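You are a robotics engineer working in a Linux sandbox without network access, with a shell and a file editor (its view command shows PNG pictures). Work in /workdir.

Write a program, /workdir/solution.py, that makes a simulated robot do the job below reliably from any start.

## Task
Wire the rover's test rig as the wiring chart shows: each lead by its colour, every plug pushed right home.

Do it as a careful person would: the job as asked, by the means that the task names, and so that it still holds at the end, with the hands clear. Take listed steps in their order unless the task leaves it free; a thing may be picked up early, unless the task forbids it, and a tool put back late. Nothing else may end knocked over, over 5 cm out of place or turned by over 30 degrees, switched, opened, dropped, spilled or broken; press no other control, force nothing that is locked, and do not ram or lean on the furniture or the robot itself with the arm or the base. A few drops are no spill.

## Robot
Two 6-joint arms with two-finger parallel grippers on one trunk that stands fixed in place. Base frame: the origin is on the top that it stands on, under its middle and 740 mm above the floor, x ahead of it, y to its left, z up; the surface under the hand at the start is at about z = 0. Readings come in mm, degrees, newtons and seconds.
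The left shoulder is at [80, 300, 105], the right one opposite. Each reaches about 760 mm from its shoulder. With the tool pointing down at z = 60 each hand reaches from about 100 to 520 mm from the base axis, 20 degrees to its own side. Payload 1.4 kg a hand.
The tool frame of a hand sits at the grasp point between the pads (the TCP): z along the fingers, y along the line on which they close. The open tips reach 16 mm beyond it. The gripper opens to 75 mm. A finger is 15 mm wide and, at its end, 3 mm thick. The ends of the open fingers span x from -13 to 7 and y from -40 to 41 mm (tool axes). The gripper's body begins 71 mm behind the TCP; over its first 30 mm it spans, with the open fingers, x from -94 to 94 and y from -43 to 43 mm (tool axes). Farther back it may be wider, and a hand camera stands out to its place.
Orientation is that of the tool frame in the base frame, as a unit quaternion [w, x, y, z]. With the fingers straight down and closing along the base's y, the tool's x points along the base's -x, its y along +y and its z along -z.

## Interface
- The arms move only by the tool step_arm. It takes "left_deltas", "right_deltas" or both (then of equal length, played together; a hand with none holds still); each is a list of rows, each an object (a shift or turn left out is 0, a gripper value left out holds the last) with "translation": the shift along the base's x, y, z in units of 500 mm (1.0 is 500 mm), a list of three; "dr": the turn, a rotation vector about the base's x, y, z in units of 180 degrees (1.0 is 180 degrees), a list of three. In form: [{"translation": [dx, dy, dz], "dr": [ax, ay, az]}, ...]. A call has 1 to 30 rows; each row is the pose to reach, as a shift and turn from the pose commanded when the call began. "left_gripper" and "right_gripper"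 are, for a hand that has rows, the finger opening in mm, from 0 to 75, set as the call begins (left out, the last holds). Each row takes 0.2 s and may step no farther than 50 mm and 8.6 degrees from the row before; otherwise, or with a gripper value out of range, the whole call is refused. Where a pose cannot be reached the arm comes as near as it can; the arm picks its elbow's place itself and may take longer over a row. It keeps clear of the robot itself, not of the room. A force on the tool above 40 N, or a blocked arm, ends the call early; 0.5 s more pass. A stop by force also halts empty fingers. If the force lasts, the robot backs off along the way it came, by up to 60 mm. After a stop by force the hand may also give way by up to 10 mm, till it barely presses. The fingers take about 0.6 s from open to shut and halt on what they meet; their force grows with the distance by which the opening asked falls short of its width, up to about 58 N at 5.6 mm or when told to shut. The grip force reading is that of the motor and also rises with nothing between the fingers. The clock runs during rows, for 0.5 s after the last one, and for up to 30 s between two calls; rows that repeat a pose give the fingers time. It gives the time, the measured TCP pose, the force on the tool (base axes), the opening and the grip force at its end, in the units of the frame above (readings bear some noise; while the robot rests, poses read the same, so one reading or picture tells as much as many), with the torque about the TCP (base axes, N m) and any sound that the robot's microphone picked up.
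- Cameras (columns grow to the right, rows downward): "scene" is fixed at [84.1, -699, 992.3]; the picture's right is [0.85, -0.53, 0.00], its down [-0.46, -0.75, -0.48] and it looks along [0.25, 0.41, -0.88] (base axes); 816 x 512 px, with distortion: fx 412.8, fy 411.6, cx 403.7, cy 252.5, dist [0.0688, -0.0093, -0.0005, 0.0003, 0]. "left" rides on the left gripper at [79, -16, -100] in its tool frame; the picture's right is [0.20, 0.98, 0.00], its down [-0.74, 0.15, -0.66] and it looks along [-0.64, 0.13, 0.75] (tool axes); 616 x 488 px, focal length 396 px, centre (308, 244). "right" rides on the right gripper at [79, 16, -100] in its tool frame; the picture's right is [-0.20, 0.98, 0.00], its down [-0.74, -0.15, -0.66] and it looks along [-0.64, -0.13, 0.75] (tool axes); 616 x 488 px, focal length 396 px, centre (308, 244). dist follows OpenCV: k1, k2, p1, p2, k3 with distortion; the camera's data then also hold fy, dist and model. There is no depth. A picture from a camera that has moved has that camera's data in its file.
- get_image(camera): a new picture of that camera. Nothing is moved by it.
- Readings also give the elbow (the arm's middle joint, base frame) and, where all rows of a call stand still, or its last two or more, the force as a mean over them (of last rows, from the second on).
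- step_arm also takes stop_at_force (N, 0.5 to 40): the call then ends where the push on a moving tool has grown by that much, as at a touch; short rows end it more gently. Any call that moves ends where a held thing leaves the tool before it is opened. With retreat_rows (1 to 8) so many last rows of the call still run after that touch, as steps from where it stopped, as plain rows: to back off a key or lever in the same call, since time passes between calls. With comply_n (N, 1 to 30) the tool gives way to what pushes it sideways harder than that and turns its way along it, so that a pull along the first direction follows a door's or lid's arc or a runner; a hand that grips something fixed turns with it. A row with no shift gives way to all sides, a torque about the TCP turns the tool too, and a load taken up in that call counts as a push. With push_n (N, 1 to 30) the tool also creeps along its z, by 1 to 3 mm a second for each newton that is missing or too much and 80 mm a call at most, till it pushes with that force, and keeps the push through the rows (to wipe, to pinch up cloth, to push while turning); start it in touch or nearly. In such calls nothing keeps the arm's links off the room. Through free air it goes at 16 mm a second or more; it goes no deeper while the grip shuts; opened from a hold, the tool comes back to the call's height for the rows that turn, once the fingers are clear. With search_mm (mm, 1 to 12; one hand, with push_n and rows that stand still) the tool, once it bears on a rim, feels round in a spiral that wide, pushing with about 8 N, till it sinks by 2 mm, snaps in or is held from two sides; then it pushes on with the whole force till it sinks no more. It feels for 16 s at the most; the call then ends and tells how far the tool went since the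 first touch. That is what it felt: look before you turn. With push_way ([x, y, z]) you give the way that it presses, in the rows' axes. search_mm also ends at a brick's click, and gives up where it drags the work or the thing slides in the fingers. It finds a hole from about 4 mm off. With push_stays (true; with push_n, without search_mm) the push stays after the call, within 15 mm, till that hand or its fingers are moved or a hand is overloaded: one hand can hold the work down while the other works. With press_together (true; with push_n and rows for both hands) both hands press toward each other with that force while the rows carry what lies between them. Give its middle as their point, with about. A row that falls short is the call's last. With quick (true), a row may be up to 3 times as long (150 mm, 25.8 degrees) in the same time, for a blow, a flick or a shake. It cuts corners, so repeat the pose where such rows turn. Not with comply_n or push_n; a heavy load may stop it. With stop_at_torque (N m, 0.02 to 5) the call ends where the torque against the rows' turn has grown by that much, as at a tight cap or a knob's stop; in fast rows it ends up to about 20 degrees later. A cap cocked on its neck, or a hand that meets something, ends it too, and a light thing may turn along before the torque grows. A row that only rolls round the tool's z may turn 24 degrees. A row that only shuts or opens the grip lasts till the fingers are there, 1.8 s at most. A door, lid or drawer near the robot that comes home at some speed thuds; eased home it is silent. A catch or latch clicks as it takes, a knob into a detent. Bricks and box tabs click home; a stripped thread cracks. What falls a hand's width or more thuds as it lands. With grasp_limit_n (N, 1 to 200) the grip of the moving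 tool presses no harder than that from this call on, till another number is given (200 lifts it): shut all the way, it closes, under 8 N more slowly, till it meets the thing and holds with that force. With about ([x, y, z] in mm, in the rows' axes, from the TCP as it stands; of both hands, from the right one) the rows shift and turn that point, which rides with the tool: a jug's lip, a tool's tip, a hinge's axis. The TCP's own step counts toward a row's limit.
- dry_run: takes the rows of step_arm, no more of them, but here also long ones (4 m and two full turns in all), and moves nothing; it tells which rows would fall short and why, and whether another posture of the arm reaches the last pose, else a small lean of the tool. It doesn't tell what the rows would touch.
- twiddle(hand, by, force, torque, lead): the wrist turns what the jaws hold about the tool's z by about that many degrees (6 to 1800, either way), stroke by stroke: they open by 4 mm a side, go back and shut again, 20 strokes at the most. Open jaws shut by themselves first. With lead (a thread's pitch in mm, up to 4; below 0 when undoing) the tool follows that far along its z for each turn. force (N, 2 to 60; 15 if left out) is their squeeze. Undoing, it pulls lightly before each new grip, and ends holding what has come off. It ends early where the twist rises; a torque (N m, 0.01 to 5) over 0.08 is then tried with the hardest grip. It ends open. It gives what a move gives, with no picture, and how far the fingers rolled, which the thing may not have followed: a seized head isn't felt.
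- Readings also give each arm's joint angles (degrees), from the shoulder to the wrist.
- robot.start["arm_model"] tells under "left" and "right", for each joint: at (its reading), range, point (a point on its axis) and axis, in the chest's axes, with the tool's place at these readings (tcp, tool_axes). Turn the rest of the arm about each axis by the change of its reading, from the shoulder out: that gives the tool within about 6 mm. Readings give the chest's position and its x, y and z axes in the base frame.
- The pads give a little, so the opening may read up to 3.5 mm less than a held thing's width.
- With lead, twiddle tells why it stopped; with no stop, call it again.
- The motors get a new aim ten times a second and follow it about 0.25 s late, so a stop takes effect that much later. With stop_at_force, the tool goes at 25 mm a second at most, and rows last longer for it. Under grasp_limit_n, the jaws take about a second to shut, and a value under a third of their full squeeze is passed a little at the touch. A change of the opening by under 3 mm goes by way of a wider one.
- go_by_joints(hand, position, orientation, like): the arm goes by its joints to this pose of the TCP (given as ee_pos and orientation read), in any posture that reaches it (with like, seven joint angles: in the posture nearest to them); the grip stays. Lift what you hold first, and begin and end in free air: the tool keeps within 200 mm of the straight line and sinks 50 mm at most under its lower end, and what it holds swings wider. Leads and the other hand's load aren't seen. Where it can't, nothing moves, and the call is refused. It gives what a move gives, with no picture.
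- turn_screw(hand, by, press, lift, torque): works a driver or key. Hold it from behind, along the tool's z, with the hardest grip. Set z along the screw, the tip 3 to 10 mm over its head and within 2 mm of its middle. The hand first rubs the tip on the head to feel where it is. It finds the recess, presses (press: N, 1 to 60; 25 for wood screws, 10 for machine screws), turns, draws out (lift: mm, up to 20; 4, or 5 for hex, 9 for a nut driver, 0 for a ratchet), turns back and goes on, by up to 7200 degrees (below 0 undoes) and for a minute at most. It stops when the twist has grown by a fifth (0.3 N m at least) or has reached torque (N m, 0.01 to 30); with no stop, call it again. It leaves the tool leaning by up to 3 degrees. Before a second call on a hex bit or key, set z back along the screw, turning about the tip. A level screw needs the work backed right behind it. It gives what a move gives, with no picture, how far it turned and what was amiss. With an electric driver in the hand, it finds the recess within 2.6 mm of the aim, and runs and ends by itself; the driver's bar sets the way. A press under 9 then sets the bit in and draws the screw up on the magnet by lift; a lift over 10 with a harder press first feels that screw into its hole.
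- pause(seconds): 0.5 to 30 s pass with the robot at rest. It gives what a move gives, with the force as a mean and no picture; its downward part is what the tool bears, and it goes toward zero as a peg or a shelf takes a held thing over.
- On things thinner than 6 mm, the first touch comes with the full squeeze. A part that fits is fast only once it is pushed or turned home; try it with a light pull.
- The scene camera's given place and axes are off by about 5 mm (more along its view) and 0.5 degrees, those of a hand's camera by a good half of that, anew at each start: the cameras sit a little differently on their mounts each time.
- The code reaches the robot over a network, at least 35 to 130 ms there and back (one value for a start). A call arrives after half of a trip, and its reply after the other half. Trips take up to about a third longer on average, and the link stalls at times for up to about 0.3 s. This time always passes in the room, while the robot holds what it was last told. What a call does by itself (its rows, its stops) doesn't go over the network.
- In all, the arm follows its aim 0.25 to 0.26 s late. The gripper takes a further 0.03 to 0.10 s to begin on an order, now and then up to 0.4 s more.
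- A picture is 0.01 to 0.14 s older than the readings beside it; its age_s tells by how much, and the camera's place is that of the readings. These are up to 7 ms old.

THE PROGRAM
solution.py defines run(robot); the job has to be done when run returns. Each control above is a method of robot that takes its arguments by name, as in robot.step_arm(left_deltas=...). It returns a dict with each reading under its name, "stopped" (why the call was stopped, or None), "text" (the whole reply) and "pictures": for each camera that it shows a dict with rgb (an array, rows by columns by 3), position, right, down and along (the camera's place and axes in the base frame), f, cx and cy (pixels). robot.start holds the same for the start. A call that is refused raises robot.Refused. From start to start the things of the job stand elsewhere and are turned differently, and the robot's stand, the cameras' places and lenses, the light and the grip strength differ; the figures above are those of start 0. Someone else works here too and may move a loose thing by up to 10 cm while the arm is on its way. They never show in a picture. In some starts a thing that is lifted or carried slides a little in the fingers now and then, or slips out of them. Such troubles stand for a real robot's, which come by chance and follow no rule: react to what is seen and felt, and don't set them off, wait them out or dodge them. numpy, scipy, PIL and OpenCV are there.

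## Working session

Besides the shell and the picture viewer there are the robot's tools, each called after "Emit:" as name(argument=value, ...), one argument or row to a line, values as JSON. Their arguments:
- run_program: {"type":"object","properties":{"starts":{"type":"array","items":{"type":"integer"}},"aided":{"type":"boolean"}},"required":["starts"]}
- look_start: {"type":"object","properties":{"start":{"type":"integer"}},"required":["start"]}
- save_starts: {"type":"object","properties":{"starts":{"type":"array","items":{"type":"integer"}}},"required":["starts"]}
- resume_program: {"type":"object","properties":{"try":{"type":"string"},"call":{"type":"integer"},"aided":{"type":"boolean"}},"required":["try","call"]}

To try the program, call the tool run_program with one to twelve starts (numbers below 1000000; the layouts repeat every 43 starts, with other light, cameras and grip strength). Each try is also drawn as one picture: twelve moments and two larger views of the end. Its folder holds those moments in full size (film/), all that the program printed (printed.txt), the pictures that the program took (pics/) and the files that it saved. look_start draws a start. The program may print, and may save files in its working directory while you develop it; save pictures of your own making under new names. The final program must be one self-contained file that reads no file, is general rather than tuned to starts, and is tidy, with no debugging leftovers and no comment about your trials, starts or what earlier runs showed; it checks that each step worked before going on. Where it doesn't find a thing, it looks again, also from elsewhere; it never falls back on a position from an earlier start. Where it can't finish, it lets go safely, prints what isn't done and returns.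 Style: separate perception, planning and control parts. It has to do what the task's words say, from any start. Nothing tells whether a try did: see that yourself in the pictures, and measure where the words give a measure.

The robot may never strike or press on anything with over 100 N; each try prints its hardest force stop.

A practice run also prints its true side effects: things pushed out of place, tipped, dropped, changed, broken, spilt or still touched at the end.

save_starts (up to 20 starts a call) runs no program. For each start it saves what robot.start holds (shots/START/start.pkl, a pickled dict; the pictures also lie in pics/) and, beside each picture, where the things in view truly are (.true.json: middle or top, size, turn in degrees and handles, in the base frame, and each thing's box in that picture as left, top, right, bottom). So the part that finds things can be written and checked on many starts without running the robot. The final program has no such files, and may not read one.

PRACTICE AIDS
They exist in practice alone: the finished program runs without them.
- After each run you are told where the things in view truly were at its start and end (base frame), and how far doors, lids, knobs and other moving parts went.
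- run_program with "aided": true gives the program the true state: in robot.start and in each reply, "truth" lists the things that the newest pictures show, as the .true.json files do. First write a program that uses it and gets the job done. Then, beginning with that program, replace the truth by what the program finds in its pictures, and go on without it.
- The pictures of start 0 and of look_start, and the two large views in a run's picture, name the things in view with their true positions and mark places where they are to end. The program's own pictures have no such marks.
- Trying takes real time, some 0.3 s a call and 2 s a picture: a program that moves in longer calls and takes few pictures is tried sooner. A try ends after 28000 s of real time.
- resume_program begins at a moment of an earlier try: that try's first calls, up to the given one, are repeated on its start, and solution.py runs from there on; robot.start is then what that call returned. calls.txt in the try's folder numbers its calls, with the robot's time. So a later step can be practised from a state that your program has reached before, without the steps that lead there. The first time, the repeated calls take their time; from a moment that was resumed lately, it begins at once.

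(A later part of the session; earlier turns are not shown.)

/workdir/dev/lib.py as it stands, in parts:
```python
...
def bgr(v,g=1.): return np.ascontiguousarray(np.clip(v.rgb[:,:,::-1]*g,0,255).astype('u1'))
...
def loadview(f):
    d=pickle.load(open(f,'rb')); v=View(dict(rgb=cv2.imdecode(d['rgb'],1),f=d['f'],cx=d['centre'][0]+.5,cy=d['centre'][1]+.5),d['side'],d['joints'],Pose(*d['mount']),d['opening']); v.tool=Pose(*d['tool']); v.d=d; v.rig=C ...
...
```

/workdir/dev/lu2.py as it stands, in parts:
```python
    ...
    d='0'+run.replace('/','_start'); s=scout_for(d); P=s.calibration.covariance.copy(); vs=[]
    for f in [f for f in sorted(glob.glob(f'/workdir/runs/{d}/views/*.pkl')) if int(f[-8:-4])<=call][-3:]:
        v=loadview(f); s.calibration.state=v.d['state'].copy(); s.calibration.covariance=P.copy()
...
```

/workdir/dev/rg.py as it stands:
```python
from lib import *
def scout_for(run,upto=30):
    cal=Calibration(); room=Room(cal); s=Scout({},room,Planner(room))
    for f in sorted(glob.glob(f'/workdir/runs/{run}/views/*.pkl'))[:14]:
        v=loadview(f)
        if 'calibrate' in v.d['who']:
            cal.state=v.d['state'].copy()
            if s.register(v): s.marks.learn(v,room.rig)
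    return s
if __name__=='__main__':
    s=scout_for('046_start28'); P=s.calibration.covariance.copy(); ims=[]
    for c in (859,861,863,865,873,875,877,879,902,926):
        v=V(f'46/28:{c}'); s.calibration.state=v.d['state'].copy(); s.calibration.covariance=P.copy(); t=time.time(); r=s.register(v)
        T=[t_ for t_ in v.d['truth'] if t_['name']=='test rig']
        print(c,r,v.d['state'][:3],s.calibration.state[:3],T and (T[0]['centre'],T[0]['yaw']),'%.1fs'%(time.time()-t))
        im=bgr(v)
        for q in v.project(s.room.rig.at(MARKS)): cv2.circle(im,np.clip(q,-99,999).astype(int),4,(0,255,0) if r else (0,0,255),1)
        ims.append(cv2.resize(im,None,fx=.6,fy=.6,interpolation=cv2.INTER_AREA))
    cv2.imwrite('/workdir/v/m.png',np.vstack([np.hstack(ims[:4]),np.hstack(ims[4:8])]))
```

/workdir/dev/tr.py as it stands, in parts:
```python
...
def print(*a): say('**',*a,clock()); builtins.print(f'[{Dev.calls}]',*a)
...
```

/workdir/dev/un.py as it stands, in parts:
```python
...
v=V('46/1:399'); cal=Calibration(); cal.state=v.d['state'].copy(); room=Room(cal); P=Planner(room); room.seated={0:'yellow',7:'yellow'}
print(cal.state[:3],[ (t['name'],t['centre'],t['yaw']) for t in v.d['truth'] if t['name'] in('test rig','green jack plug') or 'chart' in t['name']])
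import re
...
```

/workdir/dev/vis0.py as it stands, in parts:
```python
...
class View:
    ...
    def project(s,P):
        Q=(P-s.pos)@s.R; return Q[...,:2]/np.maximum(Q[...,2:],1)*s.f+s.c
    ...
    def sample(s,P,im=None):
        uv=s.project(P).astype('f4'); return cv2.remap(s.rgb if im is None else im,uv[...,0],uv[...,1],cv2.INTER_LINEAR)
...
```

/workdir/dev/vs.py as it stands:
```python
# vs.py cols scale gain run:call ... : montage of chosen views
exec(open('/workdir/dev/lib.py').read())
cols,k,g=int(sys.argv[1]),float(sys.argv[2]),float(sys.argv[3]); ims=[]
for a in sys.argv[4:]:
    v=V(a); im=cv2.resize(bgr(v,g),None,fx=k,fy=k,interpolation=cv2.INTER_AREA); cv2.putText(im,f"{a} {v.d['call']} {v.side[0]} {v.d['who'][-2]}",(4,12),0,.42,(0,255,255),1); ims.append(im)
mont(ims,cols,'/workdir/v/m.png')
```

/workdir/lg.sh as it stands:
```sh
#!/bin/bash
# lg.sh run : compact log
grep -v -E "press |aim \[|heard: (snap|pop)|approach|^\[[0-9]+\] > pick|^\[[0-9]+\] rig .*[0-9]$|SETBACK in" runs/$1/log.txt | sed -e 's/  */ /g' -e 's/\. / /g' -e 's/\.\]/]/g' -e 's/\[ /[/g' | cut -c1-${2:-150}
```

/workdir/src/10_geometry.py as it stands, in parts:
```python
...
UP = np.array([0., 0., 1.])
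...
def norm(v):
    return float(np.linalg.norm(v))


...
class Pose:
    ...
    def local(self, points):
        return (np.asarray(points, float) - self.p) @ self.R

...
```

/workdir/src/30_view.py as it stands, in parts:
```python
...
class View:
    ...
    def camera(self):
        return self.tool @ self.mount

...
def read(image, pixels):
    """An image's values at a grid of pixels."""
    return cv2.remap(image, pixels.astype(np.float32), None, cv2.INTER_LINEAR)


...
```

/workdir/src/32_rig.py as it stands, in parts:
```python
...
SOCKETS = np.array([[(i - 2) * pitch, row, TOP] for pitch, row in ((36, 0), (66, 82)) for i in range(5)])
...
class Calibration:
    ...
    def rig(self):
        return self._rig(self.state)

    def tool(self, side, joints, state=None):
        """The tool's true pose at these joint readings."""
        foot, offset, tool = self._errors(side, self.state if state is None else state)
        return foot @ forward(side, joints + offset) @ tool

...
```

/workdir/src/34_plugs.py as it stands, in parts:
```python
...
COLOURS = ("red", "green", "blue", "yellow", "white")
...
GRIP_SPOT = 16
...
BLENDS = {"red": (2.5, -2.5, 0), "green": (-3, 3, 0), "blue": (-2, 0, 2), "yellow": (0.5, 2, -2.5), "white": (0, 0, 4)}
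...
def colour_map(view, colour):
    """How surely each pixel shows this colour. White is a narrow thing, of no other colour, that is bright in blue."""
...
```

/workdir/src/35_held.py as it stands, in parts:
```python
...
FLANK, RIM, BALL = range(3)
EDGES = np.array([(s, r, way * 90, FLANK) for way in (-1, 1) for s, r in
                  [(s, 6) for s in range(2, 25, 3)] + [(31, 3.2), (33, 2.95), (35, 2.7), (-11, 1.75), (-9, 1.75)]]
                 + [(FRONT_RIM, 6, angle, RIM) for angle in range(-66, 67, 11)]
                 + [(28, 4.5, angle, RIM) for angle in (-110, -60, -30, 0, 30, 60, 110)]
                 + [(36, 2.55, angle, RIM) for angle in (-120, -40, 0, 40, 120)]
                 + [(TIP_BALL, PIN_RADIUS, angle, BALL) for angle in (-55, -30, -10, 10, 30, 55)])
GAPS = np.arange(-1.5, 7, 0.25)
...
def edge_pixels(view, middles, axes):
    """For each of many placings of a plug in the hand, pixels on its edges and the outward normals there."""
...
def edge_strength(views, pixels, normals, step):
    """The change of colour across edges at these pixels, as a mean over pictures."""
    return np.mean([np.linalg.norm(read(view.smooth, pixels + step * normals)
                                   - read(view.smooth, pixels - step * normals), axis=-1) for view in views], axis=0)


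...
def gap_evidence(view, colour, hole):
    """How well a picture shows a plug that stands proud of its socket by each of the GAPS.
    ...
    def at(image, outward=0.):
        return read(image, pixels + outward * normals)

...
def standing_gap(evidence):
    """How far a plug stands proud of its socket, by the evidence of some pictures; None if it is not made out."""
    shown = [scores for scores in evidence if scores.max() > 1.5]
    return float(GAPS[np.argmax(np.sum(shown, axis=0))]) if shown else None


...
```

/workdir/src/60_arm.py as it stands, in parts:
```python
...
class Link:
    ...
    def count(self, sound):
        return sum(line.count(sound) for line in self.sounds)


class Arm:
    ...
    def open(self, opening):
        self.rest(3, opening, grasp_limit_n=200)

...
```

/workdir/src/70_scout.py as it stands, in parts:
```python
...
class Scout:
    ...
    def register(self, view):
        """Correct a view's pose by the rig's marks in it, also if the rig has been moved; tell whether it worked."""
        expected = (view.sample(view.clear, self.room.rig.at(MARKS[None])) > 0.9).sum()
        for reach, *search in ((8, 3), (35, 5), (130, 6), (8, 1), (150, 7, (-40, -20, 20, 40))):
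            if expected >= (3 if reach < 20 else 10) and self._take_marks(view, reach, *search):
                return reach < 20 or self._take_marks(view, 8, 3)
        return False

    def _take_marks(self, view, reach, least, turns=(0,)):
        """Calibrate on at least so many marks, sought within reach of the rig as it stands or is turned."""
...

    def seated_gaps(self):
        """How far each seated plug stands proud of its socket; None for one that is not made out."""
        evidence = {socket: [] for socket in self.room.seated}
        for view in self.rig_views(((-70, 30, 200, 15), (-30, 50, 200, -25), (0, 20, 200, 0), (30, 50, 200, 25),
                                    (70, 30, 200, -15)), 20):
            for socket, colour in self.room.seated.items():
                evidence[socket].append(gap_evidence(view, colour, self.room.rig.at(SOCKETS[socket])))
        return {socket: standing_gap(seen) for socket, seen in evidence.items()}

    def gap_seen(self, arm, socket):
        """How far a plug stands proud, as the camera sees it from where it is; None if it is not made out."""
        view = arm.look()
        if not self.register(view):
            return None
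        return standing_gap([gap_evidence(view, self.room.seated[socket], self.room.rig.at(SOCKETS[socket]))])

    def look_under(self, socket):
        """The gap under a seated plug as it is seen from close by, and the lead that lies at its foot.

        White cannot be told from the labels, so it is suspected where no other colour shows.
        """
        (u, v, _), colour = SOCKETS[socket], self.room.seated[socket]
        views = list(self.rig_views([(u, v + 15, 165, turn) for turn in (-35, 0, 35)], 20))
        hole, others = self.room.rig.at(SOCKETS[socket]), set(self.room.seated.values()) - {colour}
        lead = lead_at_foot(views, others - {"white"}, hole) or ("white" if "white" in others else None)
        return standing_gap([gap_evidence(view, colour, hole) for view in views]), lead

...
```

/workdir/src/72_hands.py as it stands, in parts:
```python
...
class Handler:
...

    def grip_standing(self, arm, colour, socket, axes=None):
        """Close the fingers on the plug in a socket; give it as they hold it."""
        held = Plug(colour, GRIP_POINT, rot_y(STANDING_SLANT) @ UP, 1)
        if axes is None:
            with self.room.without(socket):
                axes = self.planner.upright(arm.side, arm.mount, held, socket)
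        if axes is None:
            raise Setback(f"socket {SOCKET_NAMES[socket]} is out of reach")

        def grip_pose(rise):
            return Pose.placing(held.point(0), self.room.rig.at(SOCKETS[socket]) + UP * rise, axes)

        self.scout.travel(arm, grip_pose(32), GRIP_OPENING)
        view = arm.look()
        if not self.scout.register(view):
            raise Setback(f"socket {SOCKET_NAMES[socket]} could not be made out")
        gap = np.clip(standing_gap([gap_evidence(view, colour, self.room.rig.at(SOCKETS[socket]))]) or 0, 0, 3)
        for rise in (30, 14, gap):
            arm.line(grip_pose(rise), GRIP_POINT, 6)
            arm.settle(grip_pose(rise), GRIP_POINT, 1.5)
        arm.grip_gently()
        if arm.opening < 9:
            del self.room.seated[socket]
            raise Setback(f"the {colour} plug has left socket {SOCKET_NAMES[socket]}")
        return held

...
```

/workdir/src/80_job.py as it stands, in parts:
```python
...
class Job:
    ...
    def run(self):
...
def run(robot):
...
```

View /workdir/v/m.png

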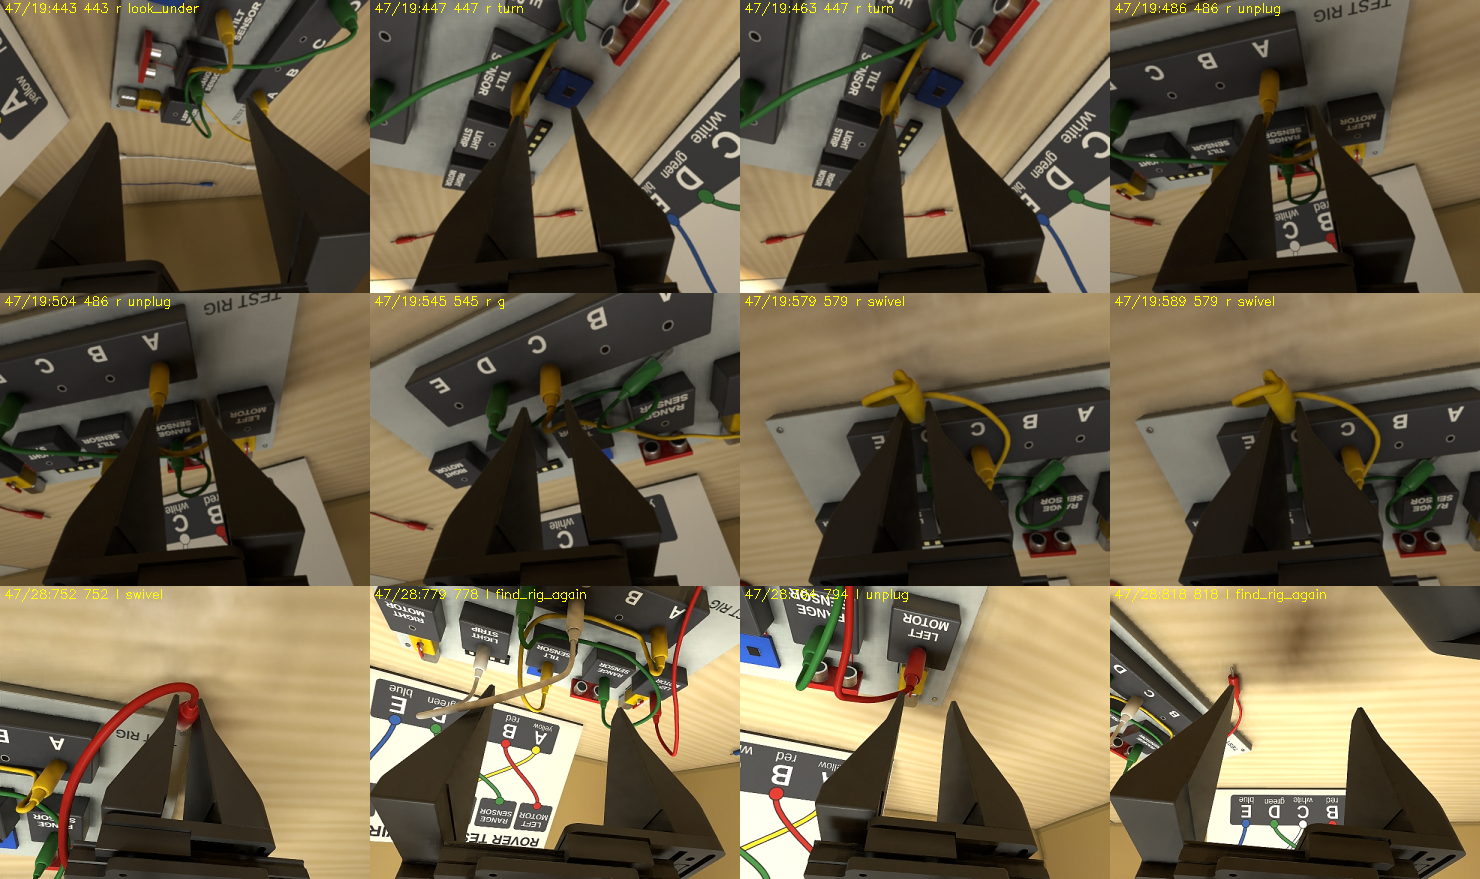

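```bash
cd /workdir && for s in 1 6 9 13 15 16 22 8 33 40; do echo "== $s"; grep -E "UNDER|TURN|stroke|reseat|AUDIT|stopped" runs/047_start$s/log.txt | grep -v "Trying again" | cut -c1-215 | sed 's/np.float64//; s/the force on the tool.*//'; done
```

```text
== 1
[1036] AUDIT {0: -0.25, 7: 0.5, 3: 0.0, 6: 1.25, 2: 0.25, 8: 0.5, 5: 0.25, 1: -0.25, 4: 0.0, 9: 0.25} true y0.0 y0.0 r0.0 r0.0 w0.0 w0.0 g3.0 g0.0 b0.0 b0.0 t1495 w2920 c101
[1062] AUDIT {0: -0.25, 7: 0.25, 3: 0.25, 6: 2.0, 2: 0.5, 8: 0.5, 5: 0.0, 1: -0.25, 4: 0.25, 9: 0.0} true y0.0 y0.0 r0.0 r0.0 w0.0 w0.0 g3.0 g0.0 b0.0 b0.0 t1534 w2982 c105
[1062] UNDER RANGE SENSOR (None, 'white') true y0.0 y0.0 r0.0 r0.0 w0.0 w0.0 g3.0 g0.0 b0.0 b0.0
[1062]   stroke ('left', 8, (110.0)) 110.0
[1087] TURN white 110.0 twist -158 yaws [-172.0, -100.0] z (58.0, 90.0) | y61 r93 w58 g66 b69 t1572 w3075 c107
[1087] > reseat green 6
[1167] AUDIT {0: -0.25, 7: 0.5, 3: 0.25, 2: 0.5, 8: 0.5, 5: 0.0, 1: -0.25, 4: 0.0, 9: 0.25, 6: -1.5} true y0.0 y0.0 r0.0 r0.0 w0.0 w0.0 g0.0 g0.0 b0.0 b0.0 t1684 w3440 c114
[1194] AUDIT {0: 0.0, 7: 0.5, 3: 0.0, 2: 0.5, 8: 0.5, 5: 0.0, 1: -0.25, 4: 0.25, 9: 0.0, 6: 0.25} true y0.0 y0.0 r0.0 r0.0 w0.0 w0.0 g0.0 g0.0 b0.0 b0.0 t1722 w3541 c118
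== 6
[459]    ! stopped stopped in row 3 (left hand): the held thing left the tool; the commanded pose is now the measured one
[1198] AUDIT {0: 0.5, 7: 0.25, 3: -0.25, 6: -1.5, 2: 0.75, 8: 0.5, 5: 0.0, 1: -0.25, 4: -0.25, 9: -0.5} true y0.0 y0.0 r0.0 r0.0 w0.0 w0.0 g0.0 g0.0 b0.0 b0.0 t1836 w3553 c103
== 9
[486]    ! stopped stopped in row 3 (right hand): 
[508] UNDER RANGE SENSOR (None, None) true y0.0 y0.0 g4.0 g0.0
[1116] AUDIT {0: 0.25, 7: 0.5, 3: 0.25, 6: 3.5, 2: 0.5, 8: 0.75, 5: 0.25, 1: -0.25, 4: 0.0, 9: 0.0} true y0.0 y0.0 r0.0 r0.0 w0.0 w0.0 g4.0 g0.0 b0.0 b0.0 t1581 w2884 c108
[1143] AUDIT {0: 0.5, 7: 0.5, 3: 0.25, 6: 3.0, 2: 0.5, 8: 0.5, 5: 0.5, 1: -0.25, 4: 0.0, 9: 0.0} true y0.0 y0.0 r0.0 r0.0 w0.0 w0.0 g3.0 g0.0 b0.0 b0.0 t1620 w2948 c112
[1143] UNDER RANGE SENSOR (None, 'white') true y0.0 y0.0 r0.0 r0.0 w0.0 w0.0 g3.0 g0.0 b0.0 b0.0
[1143]   stroke ('right', 8, (110.0)) 110.0
[1168] TURN white 110.0 twist -151 yaws [-152.0, -120.0] z (60.0, 94.0) | y64 r88 w60 g64 b113 t1660 w3042 c114
[1168] > reseat green 6
[1259] AUDIT {0: 0.5, 7: 0.75, 3: 0.25, 2: 0.5, 8: 0.5, 5: 0.0, 1: -0.25, 4: 0.25, 9: -0.25, 6: -0.5} true y0.0 y0.0 r0.0 r0.0 w0.0 w0.0 g2.0 g0.0 b0.0 b0.0 t1777 w3396 c123
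[1290] AUDIT {0: 0.5, 7: 0.75, 3: 0.0, 2: 0.5, 8: 0.5, 5: 0.25, 1: -0.25, 4: 0.25, 9: -0.25, 6: -0.5} true y0.0 y0.0 r0.0 r0.0 w0.0 w0.0 g3.0 g0.0 b0.0 b0.0 t1819 w3515 c127
== 13
[263]    ! stopped stopped in row 3 (right hand): the held thing left the tool; the commanded pose is now the measured one
[1052] AUDIT {0: 0.25, 7: 0.25, 3: 0.5, 6: -0.25, 2: 0.25, 8: 1.5, 5: -0.25, 1: 0.0, 4: 0.0, 9: 0.0} true y0.0 y0.0 r0.0 r0.0 w0.0 w0.0 g0.0 g0.0 b0.0 b0.0 t1531 w2993 c111
[1079] AUDIT {0: 0.5, 7: 0.25, 3: 0.25, 6: -0.25, 2: -0.25, 8: 1.0, 5: -0.25, 1: 0.25, 4: 0.0, 9: 0.0} true y0.0 y0.0 r0.0 r0.0 w0.0 w0.0 g0.0 g0.0 b0.0 b0.0 t1571 w3080 c115
== 15
[1111]    ! stopped stopped in row 4 (left hand): the held thing left the tool; the commanded pose is now the measured one
[1226] AUDIT {0: 0.0, 7: 0.25, 3: 0.5, 6: -1.0, 2: 0.25, 8: 0.75, 5: 0.25, 1: -0.25, 4: 0.0, 9: 0.25} true y0.0 y0.0 r0.0 r0.0 w0.0 w0.0 g0.0 g0.0 b0.0 b0.0 t1919 w3708 c122
== 16
[443]    ! stopped stopped in row 4 (right hand): the held thing left the tool; the commanded pose is now the measured one
[655]    ! stopped stopped in row 3 (right hand): the held thing left the tool; the commanded pose is now the measured one
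[693]    ! stopped stopped in row 4 (right hand): the held thing left the tool; the commanded pose is now the measured one
[862]    ! stopped stopped in row 3 (right hand): the held thing left the tool; the commanded pose is now the measured one
== 22
[382]    ! stopped stopped in row 3 (right hand): 
[409] UNDER RANGE SENSOR (2.5, 'yellow') true y0.0 y0.0 g0.0 g3.0
[409]   stroke ('right', 7, (110.0)) 110.0
[431] TURN yellow 110.0 twist -118 yaws [75.0, 78.0] z (58.0, 89.0) | y58 g122 t616 w1281 c48
[431] > reseat green 6
[1062]    ! stopped stopped in row 2 (right hand): 
[1074] UNDER E (3.25, 'white') true y0.0 y0.0 r0.0 r0.0 w0.0 w0.0 g0.0 g0.0 b2.0
[1074]   stroke ('right', 2, (110.0)) 80.0
[1098] TURN white 110.0 twist 159 yaws [146.0, -71.0] z (63.0, 97.0) | y59 r86 w63 g67 b57 t1559 w3140 c107
[1098] > reseat blue 4
[1113]    ! stopped stopped in row 1 (right hand): 
[1114]   SETBACK in unplug the right arm was stopped: stopped in row 1 (right hand): 
[1114]   SETBACK in reseat the right arm was stopped: stopped in row 1 (right hand): 
[1222] AUDIT {0: 0.0, 7: 0.25, 3: -1.0, 6: 0.25, 2: 0.0, 8: 0.0, 5: 0.25, 1: 1.25, 4: 5.0, 9: 0.0} true y0.0 y0.0 r2.0 r0.0 w0.0 w0.0 g0.0 g0.0 b3.0 b0.0 t1730 w3630 c118
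[1250] UNDER E (3.75, 'white') true y0.0 y0.0 r0.0 r0.0 w0.0 w0.0 g0.0 g0.0 b3.0 b0.0
[1250]   stroke ('right', 2, (110.0)) 80.0
[1275] TURN white 110.0 twist -126 yaws [-137.0, -71.0] z (64.0, 98.0) | y59 r88 w64 g67 b99 t1809 w3905 c124
[1275] > reseat blue 4
[1359] AUDIT {0: 0.0, 7: 0.5, 3: 0.5, 6: 0.25, 2: 0.25, 8: 0.0, 5: 0.0, 1: -0.5, 9: 0.0, 4: 4.75} true y0.0 y0.0 r0.0 r0.0 w0.0 w0.0 g0.0 g0.0 b3.0 b0.0 t1916 w4313 c132
[1402] AUDIT {0: 0.0, 7: 0.25, 3: 0.5, 6: 0.25, 2: 0.25, 8: 0.0, 5: 0.0, 1: -0.25, 9: 0.0, 4: 4.25} true y0.0 y0.0 r0.0 r0.0 w0.0 w0.0 g0.0 g0.0 b2.0 b0.0 t1978 w4496 c138
[1408] UNDER E (3.25, 'white') true y0.0 y0.0 r0.0 r0.0 w0.0 w0.0 g0.0 g0.0 b2.0 b0.0
[1408]   stroke ('right', 2, (110.0)) 80.0
[1434] TURN white 110.0 twist -52 yaws [-65.0, -71.0] z (60.0, 90.0) | y59 r87 w60 g66 b98 t2032 w4712 c141
[1434] > reseat blue 4
[1516] AUDIT {0: 0.0, 7: 0.25, 3: 0.75, 6: 0.25, 2: 0.25, 8: -0.25, 5: 0.25, 1: 0.0, 9: 0.0, 4: 4.25} true y0.0 y0.0 r0.0 r0.0 w0.0 w0.0 g0.0 g0.0 b4.0 b0.0 t2137 w5089 c149
[1564] AUDIT {0: 0.0, 7: 0.25, 3: 1.0, 6: 0.25, 2: 0.25, 8: 0.25, 5: 0.0, 1: -0.25, 9: 0.0, 4: 4.25} true y0.0 y0.0 r0.0 r0.0 w0.0 w0.0 g0.0 g0.0 b4.0 b0.0 t2204 w5244 c155
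[1570] UNDER E (3.75, 'white') true y0.0 y0.0 r0.0 r0.0 w0.0 w0.0 g0.0 g0.0 b4.0 b0.0
== 8
[1044] AUDIT {0: 1.5, 7: 0.25, 3: 0.25, 6: 0.75, 2: 0.75, 8: 1.0, 5: 0.25, 1: 1.5, 4: None, 9: 0.5} true y0.0 y0.0 r0.0 r0.0 w0.0 w0.0 g0.0 g0.0 b1.0 b0.0 t1511 w2930 c100
[1044] UNDER A (None, 'white') true y0.0 y0.0 r0.0 r0.0 w0.0 w0.0 g0.0 g0.0 b1.0 b0.0
[1100] AUDIT {0: 1.0, 7: 0.25, 3: 0.25, 6: 0.5, 2: 0.5, 8: 0.75, 5: 0.0, 1: 0.0, 4: None, 9: 0.25} true y0.0 y0.0 r0.0 r0.0 w0.0 w0.0 g0.0 g0.0 b1.0 b5.0 t1583 w3093 c104
[1567] AUDIT {0: 0.75, 7: 0.25, 3: 0.25, 6: 0.25, 2: 0.5, 8: 0.5, 5: 0.25, 1: -0.5, 4: 0.25, 9: 0.0} true y0.0 y0.0 r0.0 r0.0 w0.0 w0.0 g0.0 g0.0 b0.0 b0.0 t2255 w5127 c145
== 33
[383]    ! stopped stopped in row 1 (right hand): 
[384]   SETBACK in unplug the right arm was stopped: stopped in row 1 (right hand): 
[384]   SETBACK in lay_out_anew the right arm was stopped: stopped in row 1 (right hand): 
[384]   SETBACK in rearrange the right arm was stopped: stopped in row 1 (right hand): 
[610] UNDER C (3.5, 'green') true y0.0 y0.0 w3.0 g0.0 g0.0
[610]   stroke ('right', 3, (-110.0)) -100.0
[633] TURN green -110.0 twist nan yaws [168.0] z (67.0, 105.0) | y71 w60 g67 t915 w1619 c73
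[633] > reseat white 2
[1165] AUDIT {0: 0.25, 7: 0.25, 3: 0.0, 6: 0.5, 2: 0.5, 8: 0.25, 5: 0.0, 1: -0.75, 4: 0.0, 9: -0.25} true y0.0 y0.0 r0.0 r0.0 w0.0 w0.0 g0.0 g0.0 b0.0 b0.0 t1660 w2978 c121
== 40
[182]    ! stopped stopped in row 4 (right hand): the held thing left the tool; the commanded pose is now the measured one
[1004] AUDIT {0: 0.0, 7: 0.5, 3: 0.25, 6: 0.0, 2: 0.25, 8: 0.5, 5: 0.0, 1: 0.0, 4: 0.0, 9: 0.0} true y0.0 y0.0 r0.0 r0.0 w0.0 w0.0 g0.0 g0.0 b0.0 b0.0 t1479 w2929 c108
```

```bash
cd /workdir && grep -H WIRED runs/047_*/log.txt | sed 's|runs/047_start||; s|/log.txt||' | awk '$5!="nan"' | cut -c1-110 | sort -k3,3 -s | awk '{print $1,$3,$5,$7,$8,$10,$11}' | column -c 200; grep -H "> lay_out " runs/047_*/log.txt | sed -E 's|runs/047_start||; s|/log.txt:\[[0-9]*\] > lay_out||; s/ land.*//' | sort -k3,3 -s | column -c 200
```

```text
bash: column: command not found
bash: column: command not found
```

```bash
cd /workdir/dev && export OMP_NUM_THREADS=1 && cat > au.py <<'E'
# au.py run:call:socket:colour[:n] ... : the last n views' crops of a socket, with gap evidence
from lib import *
from rg import scout_for
ims=[]; S={}
for a in sys.argv[1:]:
    run,call,k,col,*n=a.split(':'); call,k,n=int(call),int(k),int(n[0]) if n else 5
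    d='0'+run.replace('/','_start'); 
    if d not in S: s=scout_for(d); S[d]=s,s.calibration.covariance.copy()
    s,P=S[d]; row=[]; ev=[]
    for f in [f for f in sorted(glob.glob(f'/workdir/runs/{d}/views/*.pkl')) if int(f[-8:-4])<=call][-n:]:
        v=loadview(f); s.calibration.state=v.d['state'].copy(); s.calibration.covariance=P.copy()
        if not s.register(v): continue
        hole=s.room.rig.at(SOCKETS[k]); e=gap_evidence(v,col,hole); ev.append(e)
        q=v.project(hole+UP*14); im=cv2.resize(cv2.getRectSubPix(bgr(v,1.6),(80,80),tuple(map(float,q))),(240,240),interpolation=cv2.INTER_CUBIC)
        for p in edge_pixels(v,v.tool.local((hole+UP*GRIP_SPOT)[None]),-v.tool.R[2][None])[0][0][EDGES[:,3]==RIM]: cv2.circle(im,((p-q+40)*3).astype(int),1,(255,0,255),-1)
        cv2.putText(im,'%d g%.2f %.2f'%(v.d['call'],GAPS[e.argmax()],e.max()),(3,12),0,.45,(0,255,255),1); row.append(im)
    print(a,standing_gap(ev)); ims.append(np.hstack(row+[np.zeros((240,240,3),'u1')]*(6-len(row))))
cv2.imwrite('/workdir/v/m.png',np.vstack(ims))
E
sed -i "s/if 'calibrate' in v.d\['who'\]:/if 'calibrate' in v.d['who'] or '_make_sure_of_rig' in v.d['who']:/; s/\[:14\]/[:16]/" rg.py
python3 - <<'E'
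import re
s=open('/workdir/dev/rg.py').read()
s=s.replace("            cal.state=v.d['state'].copy()\n","            cal.state=v.d['state'].copy()\n            if '_make_sure_of_rig' in v.d['who']: s._take_marks(v,35,6)\n")
open('/workdir/dev/rg.py','w').write(s)
E
python3 au.py 47/9:1290:6:green 47/1:1167:6:green 47/22:1570:4:blue:6 47/8:1100:4:blue
```

```text
47/9:1290:6:green 2.0
47/1:1167:6:green -1.5
47/22:1570:4:blue:6 4.0
47/8:1100:4:blue None
```

View /workdir/v/m.png

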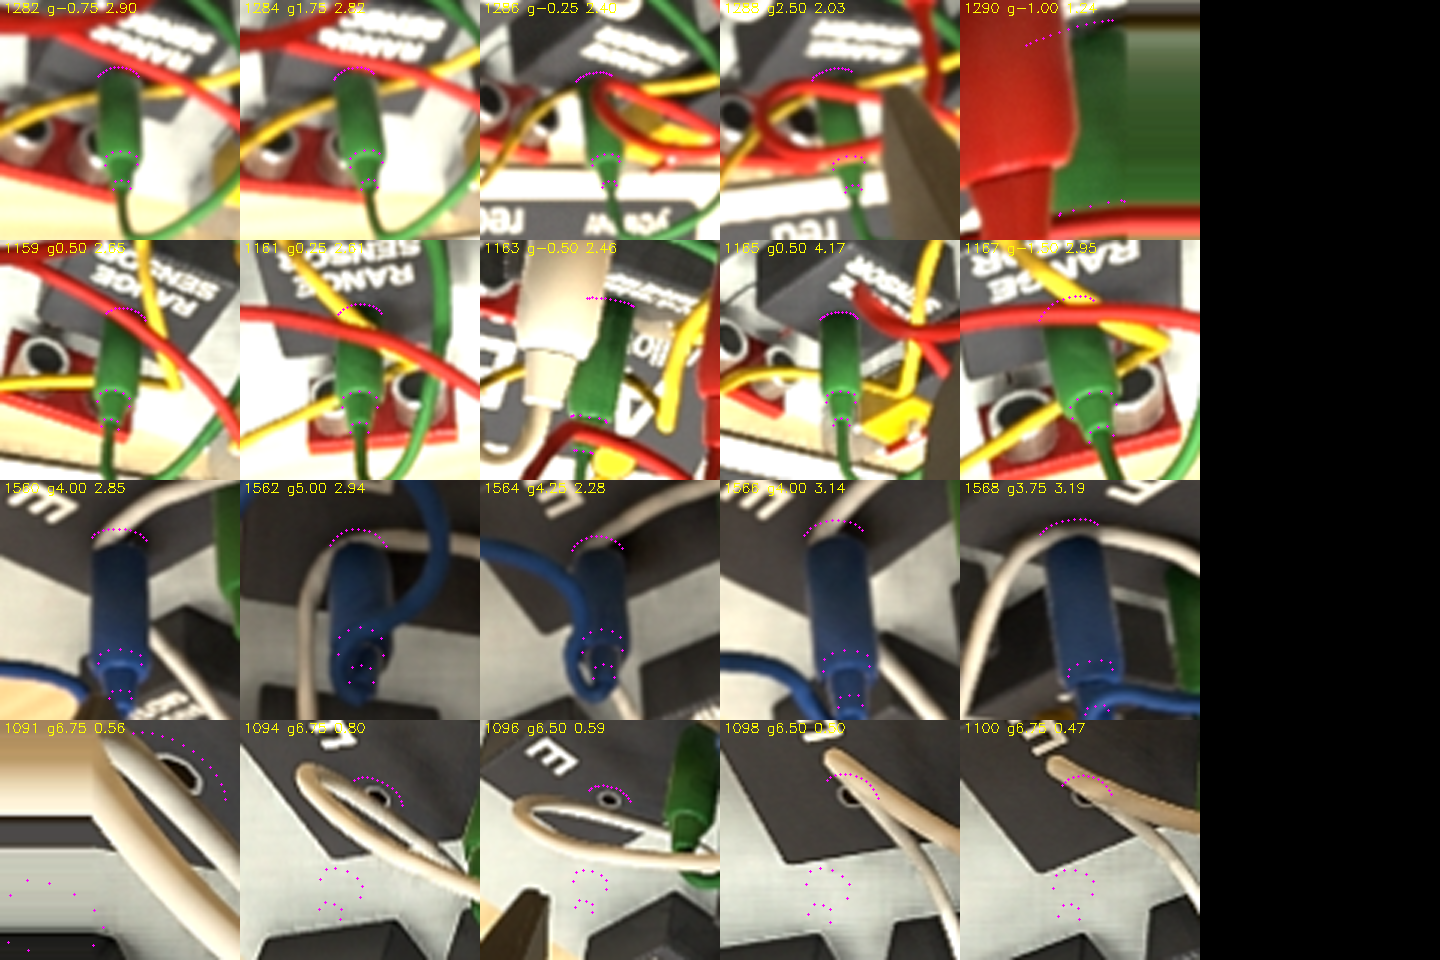

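```bash
cd /workdir/dev && export OMP_NUM_THREADS=1 && cat > gd.py <<'E'
from lib import *
from rg import scout_for
W={'yellow':(0,7),'red':(1,5),'white':(2,8),'green':(3,6),'blue':(4,9)}
def feats(view,colour,hole):
    places = np.array(list(product((-0.5, 0, 0.5), GAPS)))
    middles = hole + np.outer(places[:, 0], view.tool.R[:, 1]) + np.outer(places[:, 1] + GRIP_SPOT, UP)
    pixels, normals = edge_pixels(view, view.tool.local(middles), np.tile(-view.tool.R[2], (len(places), 1)))
    at=lambda image,outward=0.: read(image, pixels + outward * normals)
    others = np.max([colour_map(view, other) for other in COLOURS if other not in (colour, "white")], axis=0)
    own=1 - others if colour == "white" else colour_map(view, colour)
    blend = view.light @ np.float32(BLENDS[colour])
    return np.array([at(own,-2),at(own,2),at(others,2),at(others,-2),np.tanh(2*np.maximum(at(blend,-1)-at(blend,1),0)),np.linalg.norm(at(view.light,-0.8)-at(view.light,0.8),axis=-1),edge_strength([view],pixels,normals,0.8),at(view.clear)],np.float16)
out=[]
for d in sorted(glob.glob('/workdir/runs/04[467]_*'),reverse=True):
    s=None
    for f in sorted(glob.glob(d+'/views/*.pkl')):
        D=pickle.load(open(f,'rb'))
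        if not {'seated_gaps','gap_seen','look_under','g','grip_standing'}&set(D['who'][-3:]): continue
        T=[t for t in D['truth'] if t['name'].endswith('jack plug') and 49<t['centre'][2]<57 and t['tilt']<12 or t['name'].endswith('jack plug') and 49<t['centre'][2]<57 and t['tilt']>168]
        if not any(t['centre'][2]>52.5 for t in T) and not (d[-12:].count('047') and 'seated_gaps' in D['who'] and D['call']%3==0): continue
        if s is None: s=scout_for(d.split('/')[-1]); P=s.calibration.covariance.copy()
        v=loadview(f); s.calibration.state=v.d['state'].copy(); s.calibration.covariance=P.copy()
        if not s._take_marks(v,8,3): continue
        for t in T:
            col=t['name'].split()[0]; k=min(W[col],key=lambda k:norm((s.room.rig.at(SOCKETS[k])-t['centre'])[:2])); hole=s.room.rig.at(SOCKETS[k])
            if norm((hole-t['centre'])[:2])>25 or v.sample(v.clear,(hole+np.outer([0,25],UP))[None]).max()<.5: continue
            out.append((d.split('/')[-1],D['call'],[w for w in D['who'] if w in('seated_gaps','gap_seen','look_under','grip_standing')][-1:],k,col,t['centre'][2]-51,norm(v.camera.p-hole),feats(v,col,hole)))
    print(d,len(out),flush=True); pickle.dump(out,open('/tmp/gd.pkl','wb'))
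E
(python3 gd.py > /tmp/gd.log 2>&1 &); cd ..; ./lg.sh 047_start16 190 | awk -F'[][]' '$2>=60 && $2<=225 || $2>=965' | grep -v "aim\|approach" | head -60
```

```text
[72] < pick [yellow[133 112 7] rig[-274 -197] y163 d0 s0.88 G(right t28 away)] 1s
[72] > lay_out right L(A end [-271 23] land [-334 85]) 335
[75] swivel S([-150 -41 0] y-12 a-62 t35)
[95] sits True slant -0.1 s 8.5 x 9.0 y 0.5 sc 0.75
[109] ** Trying again: the yellow plug sits badly in the fingers t170 w294 c20
[111] > put_down right L(A end [-270 22] land [-333 85])
[119] search [yellow[299 77 6] rig[-273 -27] y-63 d0 s0.99 yellow[341 39 5] rig[-245 22] y31 d-0 s0.93]
[121] ** Trying again: the yellow plug lies out of reach t189 w325 c22
[125] search [yellow[299 77 6] rig[-273 -27] y-63 d-0 s0.98 yellow[341 39 6] rig[-245 22] y32 d-0 s0.92]
[127] ** Trying again: the yellow plug lies out of reach t199 w339 c23
[131] search [yellow[299 77 6] rig[-273 -27] y-63 d-0 s0.98 yellow[340 38 7] rig[-244 21] y32 d-0 s0.94]
[143] < pick [yellow[299 77 8] rig[-273 -27] y-63 d0 s0.98 G(right t7 toward)] 1s
[143] > lay_down right yellow[299 77 8] rig[-273 -27] y-63 d0 s0.98 G(right t7 toward) yellow[140 113 6] rig[-275 -190] y160 d-0 s0.00
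[148] search [yellow[140 113 6] rig[-275 -190] y160 d-0 s0.00 yellow[340 38 7] rig[-244 21] y32 d-0 s0.94]
[150] ** Trying again: the yellow plug lies out of reach t240 w395 c26
[157] search [yellow[156 100 6] rig[-266 -173] y-148 d-0 s0.94]
[169] < pick [yellow[154 99 5] rig[-265 -174] y-146 d1 s0.98 G(right t7 toward)] 0s
[169] > lay_down right yellow[154 99 5] rig[-265 -174] y-146 d1 s0.98 G(right t7 toward) yellow[131 69 6] rig[-230 -190] y160 d-0 s0.00
[176] search [yellow[326 27 8] rig[-231 10] y13 d-0 s0.98 yellow[131 69 6] rig[-230 -190] y160 d-0 s0.00]
[178] ** Trying again: the yellow plug lies out of reach t286 w453 c29
[180] search [green[128 -695 4] rig[518 -33] y-177 d0 s0.83 green[434 -680 3] rig[438 264] y4 d0 s0.78]
[191] < pick [green[129 -688 2] rig[510 -33] y-176 d3 s0.38 G(right t28 away)] 1s
[191] > lay_out right L(D end [232 38] land [291 104]) 335
[194] swivel S([54 -28 18.5] y-12 a-59 t35)
[220] sits False slant -7.6 s 4.7 x 6.8 y 0.3 sc 0.70
[220] ** Trying again: the green plug sits badly in the fingers t352 w560 c31
[222] > put_down right L(D end [233 39] land [291 104])
[975] grip 0.1 37.4 at [514.3 145.7 14.8]
[975] ** Trying again: the fingers did not close on the blue plug alone t1458 w2746 c103
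[987] search [blue[511 148 1] rig[-387 165] y51 d0 s0.87]
[1001] < pick [blue[510 148 2] rig[-387 165] y52 d0 s0.93 G(left t14 away)] 1s
[1001] > lay_down left blue[510 148 2] rig[-387 165] y52 d0 s0.93 G(left t14 away) blue[291 172 6] rig[-365 -55] y80 d-0 s0.00
[1006] search [blue[291 172 6] rig[-365 -55] y80 d-0 s0.00]
[1009] ** Trying again: the blue plug lies out of reach t1516 w2801 c106
[1014] (not registered)
[1017] search [blue[303 176 -1] rig[-371 -45] y127 d-2 s0.87]
[1032] < pick [blue[300 176 5] rig[-371 -47] y126 d-0 s0.92 G(left t7 toward)] 1s
[1032] > lay_down left blue[300 176 5] rig[-371 -47] y126 d-0 s0.92 G(left t7 toward) blue[229 94 6] rig[-275 -100] y140 d-0 s0.00
[1037] search [blue[229 94 6] rig[-275 -100] y140 d-0 s0.00]
[1040] ** Trying again: the blue plug lies out of reach t1573 w2855 c110
[1045] (not registered)
[1045] search [blue[237 100 2] rig[-283 -94] y172 d-1 s0.89 blue[247 25 3] rig[-212 -68] y160 d-1 s0.86]
[1056] < pick [blue[241 26 2] rig[-212 -74] y161 d1 s0.51 G(right t28 away)] 1s
[1056] > lay_out right L(E end [268 39] land [326 104]) 335
[1059] swivel S([170 10 0] y63 a-61 t35)
[1078] sits True slant 15.4 s 15.7 x 9.8 y -0.1 sc 0.88
[1105] PUSH True blue E slant 16.1 s 16.3 x 9.3 y -0.1 sc 0.91 t1680 w3052 c116
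[1108] gap E blue -0.75 true r0.0 r0.0 w0.0 w0.0 g0.0 g0.0 b0.0
[1113] search [blue[223 -419 6] rig[227 2] y-53 d16 s0.89]
[1125] < pick [blue[221 -421 7] rig[229 1] y-52 d20 s0.60 G(right t22 away)] 2s
[1125] swivel S([170 -20 0] y63 a-48 t35)
[1147] sits True slant 12.6 s 17.5 x 7.0 y 0.1 sc 0.88
[1175] PUSH True blue RIGHT MOTOR slant 13.1 s 18.3 x 6.4 y 0.0 sc 0.90 t1773 w3247 c122
[1178] gap RIGHT MOTOR blue 0.0 true r0.0 r0.0 w0.0 g0.0 g0.0 b0.0 b0.0
[1179] > push_again right blue 4
[1196] gap E blue -1.0 true r0.0 r0.0 w0.0 w0.0 g0.0 g0.0 b0.0 b0.0
[1197] < push_again -1.00 1s
[1197] WIRED blue twist 42 yaws [179.0, 127.0] z (74.0, 100.0) | r90 w70 g86 b74
[1202] search [yellow[165 49 1] rig[-218 -154] y-114 d0 s0.94]
[1216] < pick [yellow[162 52 14] rig[-220 -157] y-108 d4 s0.97 G(right t7 toward)] 1s
```

View /workdir/runs/047_start28/film.png

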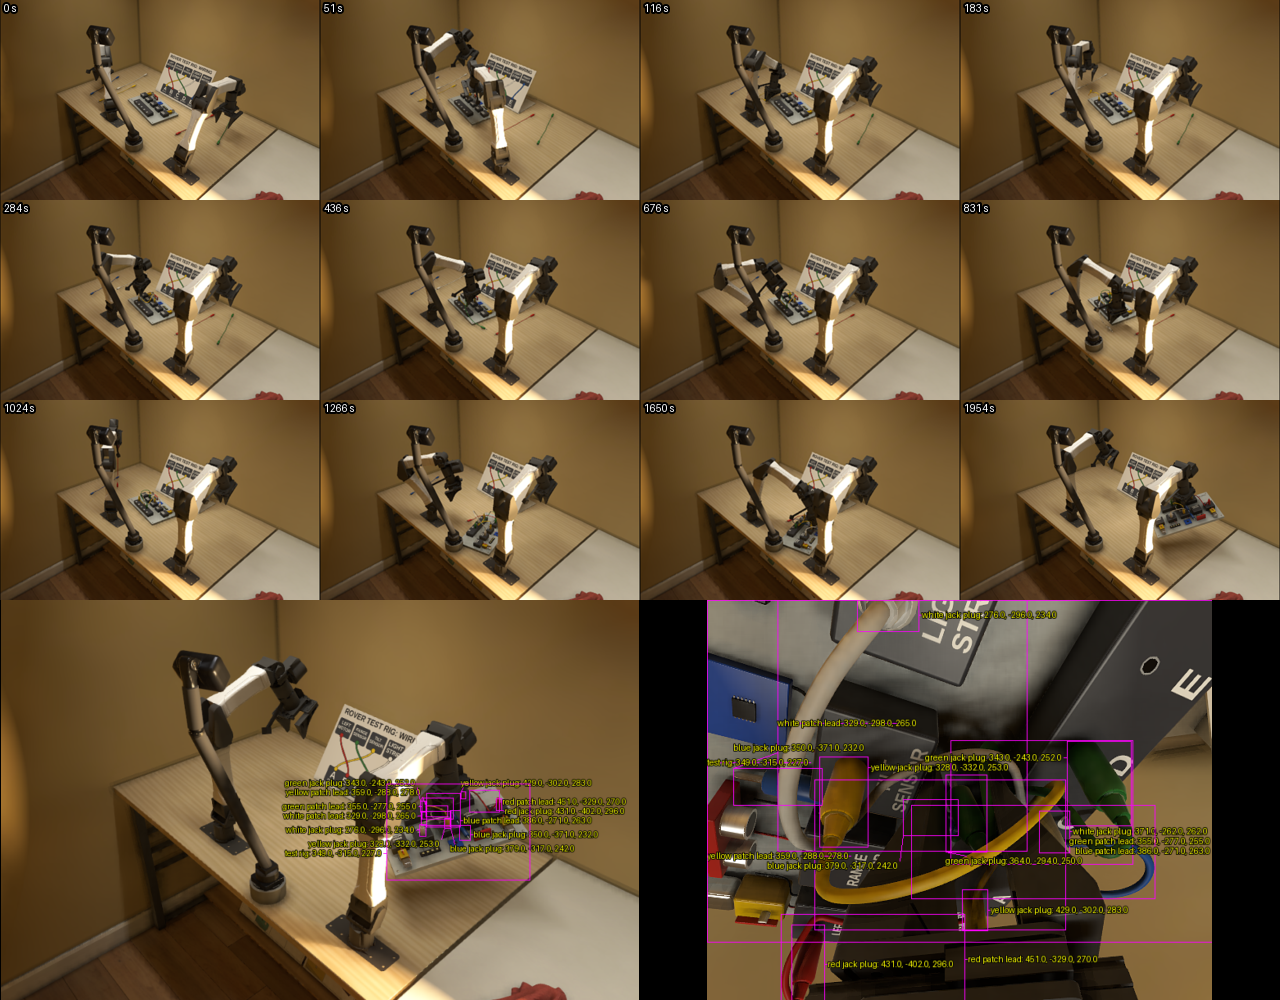

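```bash
cd /workdir/dev && export OMP_NUM_THREADS=1 && python3 - <<'E'
import pickle
for c in (752,778,780,782,784,786,788,790,792,794,818):
    D=pickle.load(open(f'/workdir/runs/047_start28/views/{c:04d}.pkl','rb'))
    print(c,[(t['name'][:9],t['centre'],t['yaw'],t.get('tilt')) for t in D['truth'] if t['name'].startswith('red jack') or t['name']=='test rig'])
E
python3 vs.py 3 .8 1.2 47/28:778 47/28:780 47/28:782 47/28:784 47/28:786 47/28:794; sed -n '810,814p' ../runs/047_start28/calls.txt | cut -c1-200; cat /tmp/gd.log | tail -1
```

```text
752 [('red jack ', [237.0, 390.0, 52.0], 60.0, 42), ('red jack ', [374.0, 341.0, 51.0], -110.0, 0), ('test rig', [327.0, 216.0, 22.0], -101.0, 0)]
778 [('red jack ', [103.0, 310.0, 9.0], -143.0, 72), ('red jack ', [281.0, 349.0, 54.0], -99.0, 1), ('test rig', [276.0, 215.0, 22.0], -83.0, 0)]
780 [('red jack ', [103.0, 310.0, 9.0], -143.0, 72), ('red jack ', [281.0, 349.0, 54.0], -99.0, 1), ('test rig', [276.0, 215.0, 22.0], -83.0, 0)]
782 [('red jack ', [103.0, 310.0, 9.0], -143.0, 72), ('red jack ', [281.0, 349.0, 54.0], -99.0, 1), ('test rig', [276.0, 215.0, 22.0], -83.0, 0)]
784 [('red jack ', [103.0, 310.0, 9.0], -143.0, 72), ('red jack ', [281.0, 349.0, 54.0], -99.0, 1), ('test rig', [276.0, 215.0, 22.0], -83.0, 0)]
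786 [('red jack ', [103.0, 310.0, 9.0], -143.0, 72), ('red jack ', [281.0, 349.0, 54.0], -99.0, 1), ('test rig', [276.0, 215.0, 22.0], -83.0, 0)]
788 [('red jack ', [103.0, 310.0, 9.0], -143.0, 72), ('red jack ', [281.0, 349.0, 54.0], -99.0, 1), ('test rig', [276.0, 215.0, 22.0], -83.0, 0)]
790 [('red jack ', [103.0, 310.0, 9.0], -143.0, 72), ('red jack ', [281.0, 349.0, 54.0], -99.0, 1), ('test rig', [276.0, 215.0, 22.0], -83.0, 0)]
792 [('red jack ', [103.0, 310.0, 9.0], -143.0, 72), ('red jack ', [281.0, 349.0, 54.0], -99.0, 1), ('test rig', [276.0, 215.0, 22.0], -83.0, 0)]
794 [('red jack ', [95.0, 312.0, 9.0], -152.0, 72), ('red jack ', [282.0, 347.0, 54.0], -97.0, 6), ('test rig', [276.0, 215.0, 22.0], -83.0, 0)]
818 [('red jack ', [213.0, 117.0, 7.0], 105.0, 92), ('red jack ', [349.0, -24.0, 57.0], -124.0, 0), ('test rig', [216.0, -43.0, 22.0], -162.0, 0)]
810 1231.4 s step_arm
811 1235.0 s step_arm
812 1240.3 s step_arm
813 1242.1 s step_arm
814 1243.6 s step_arm
```

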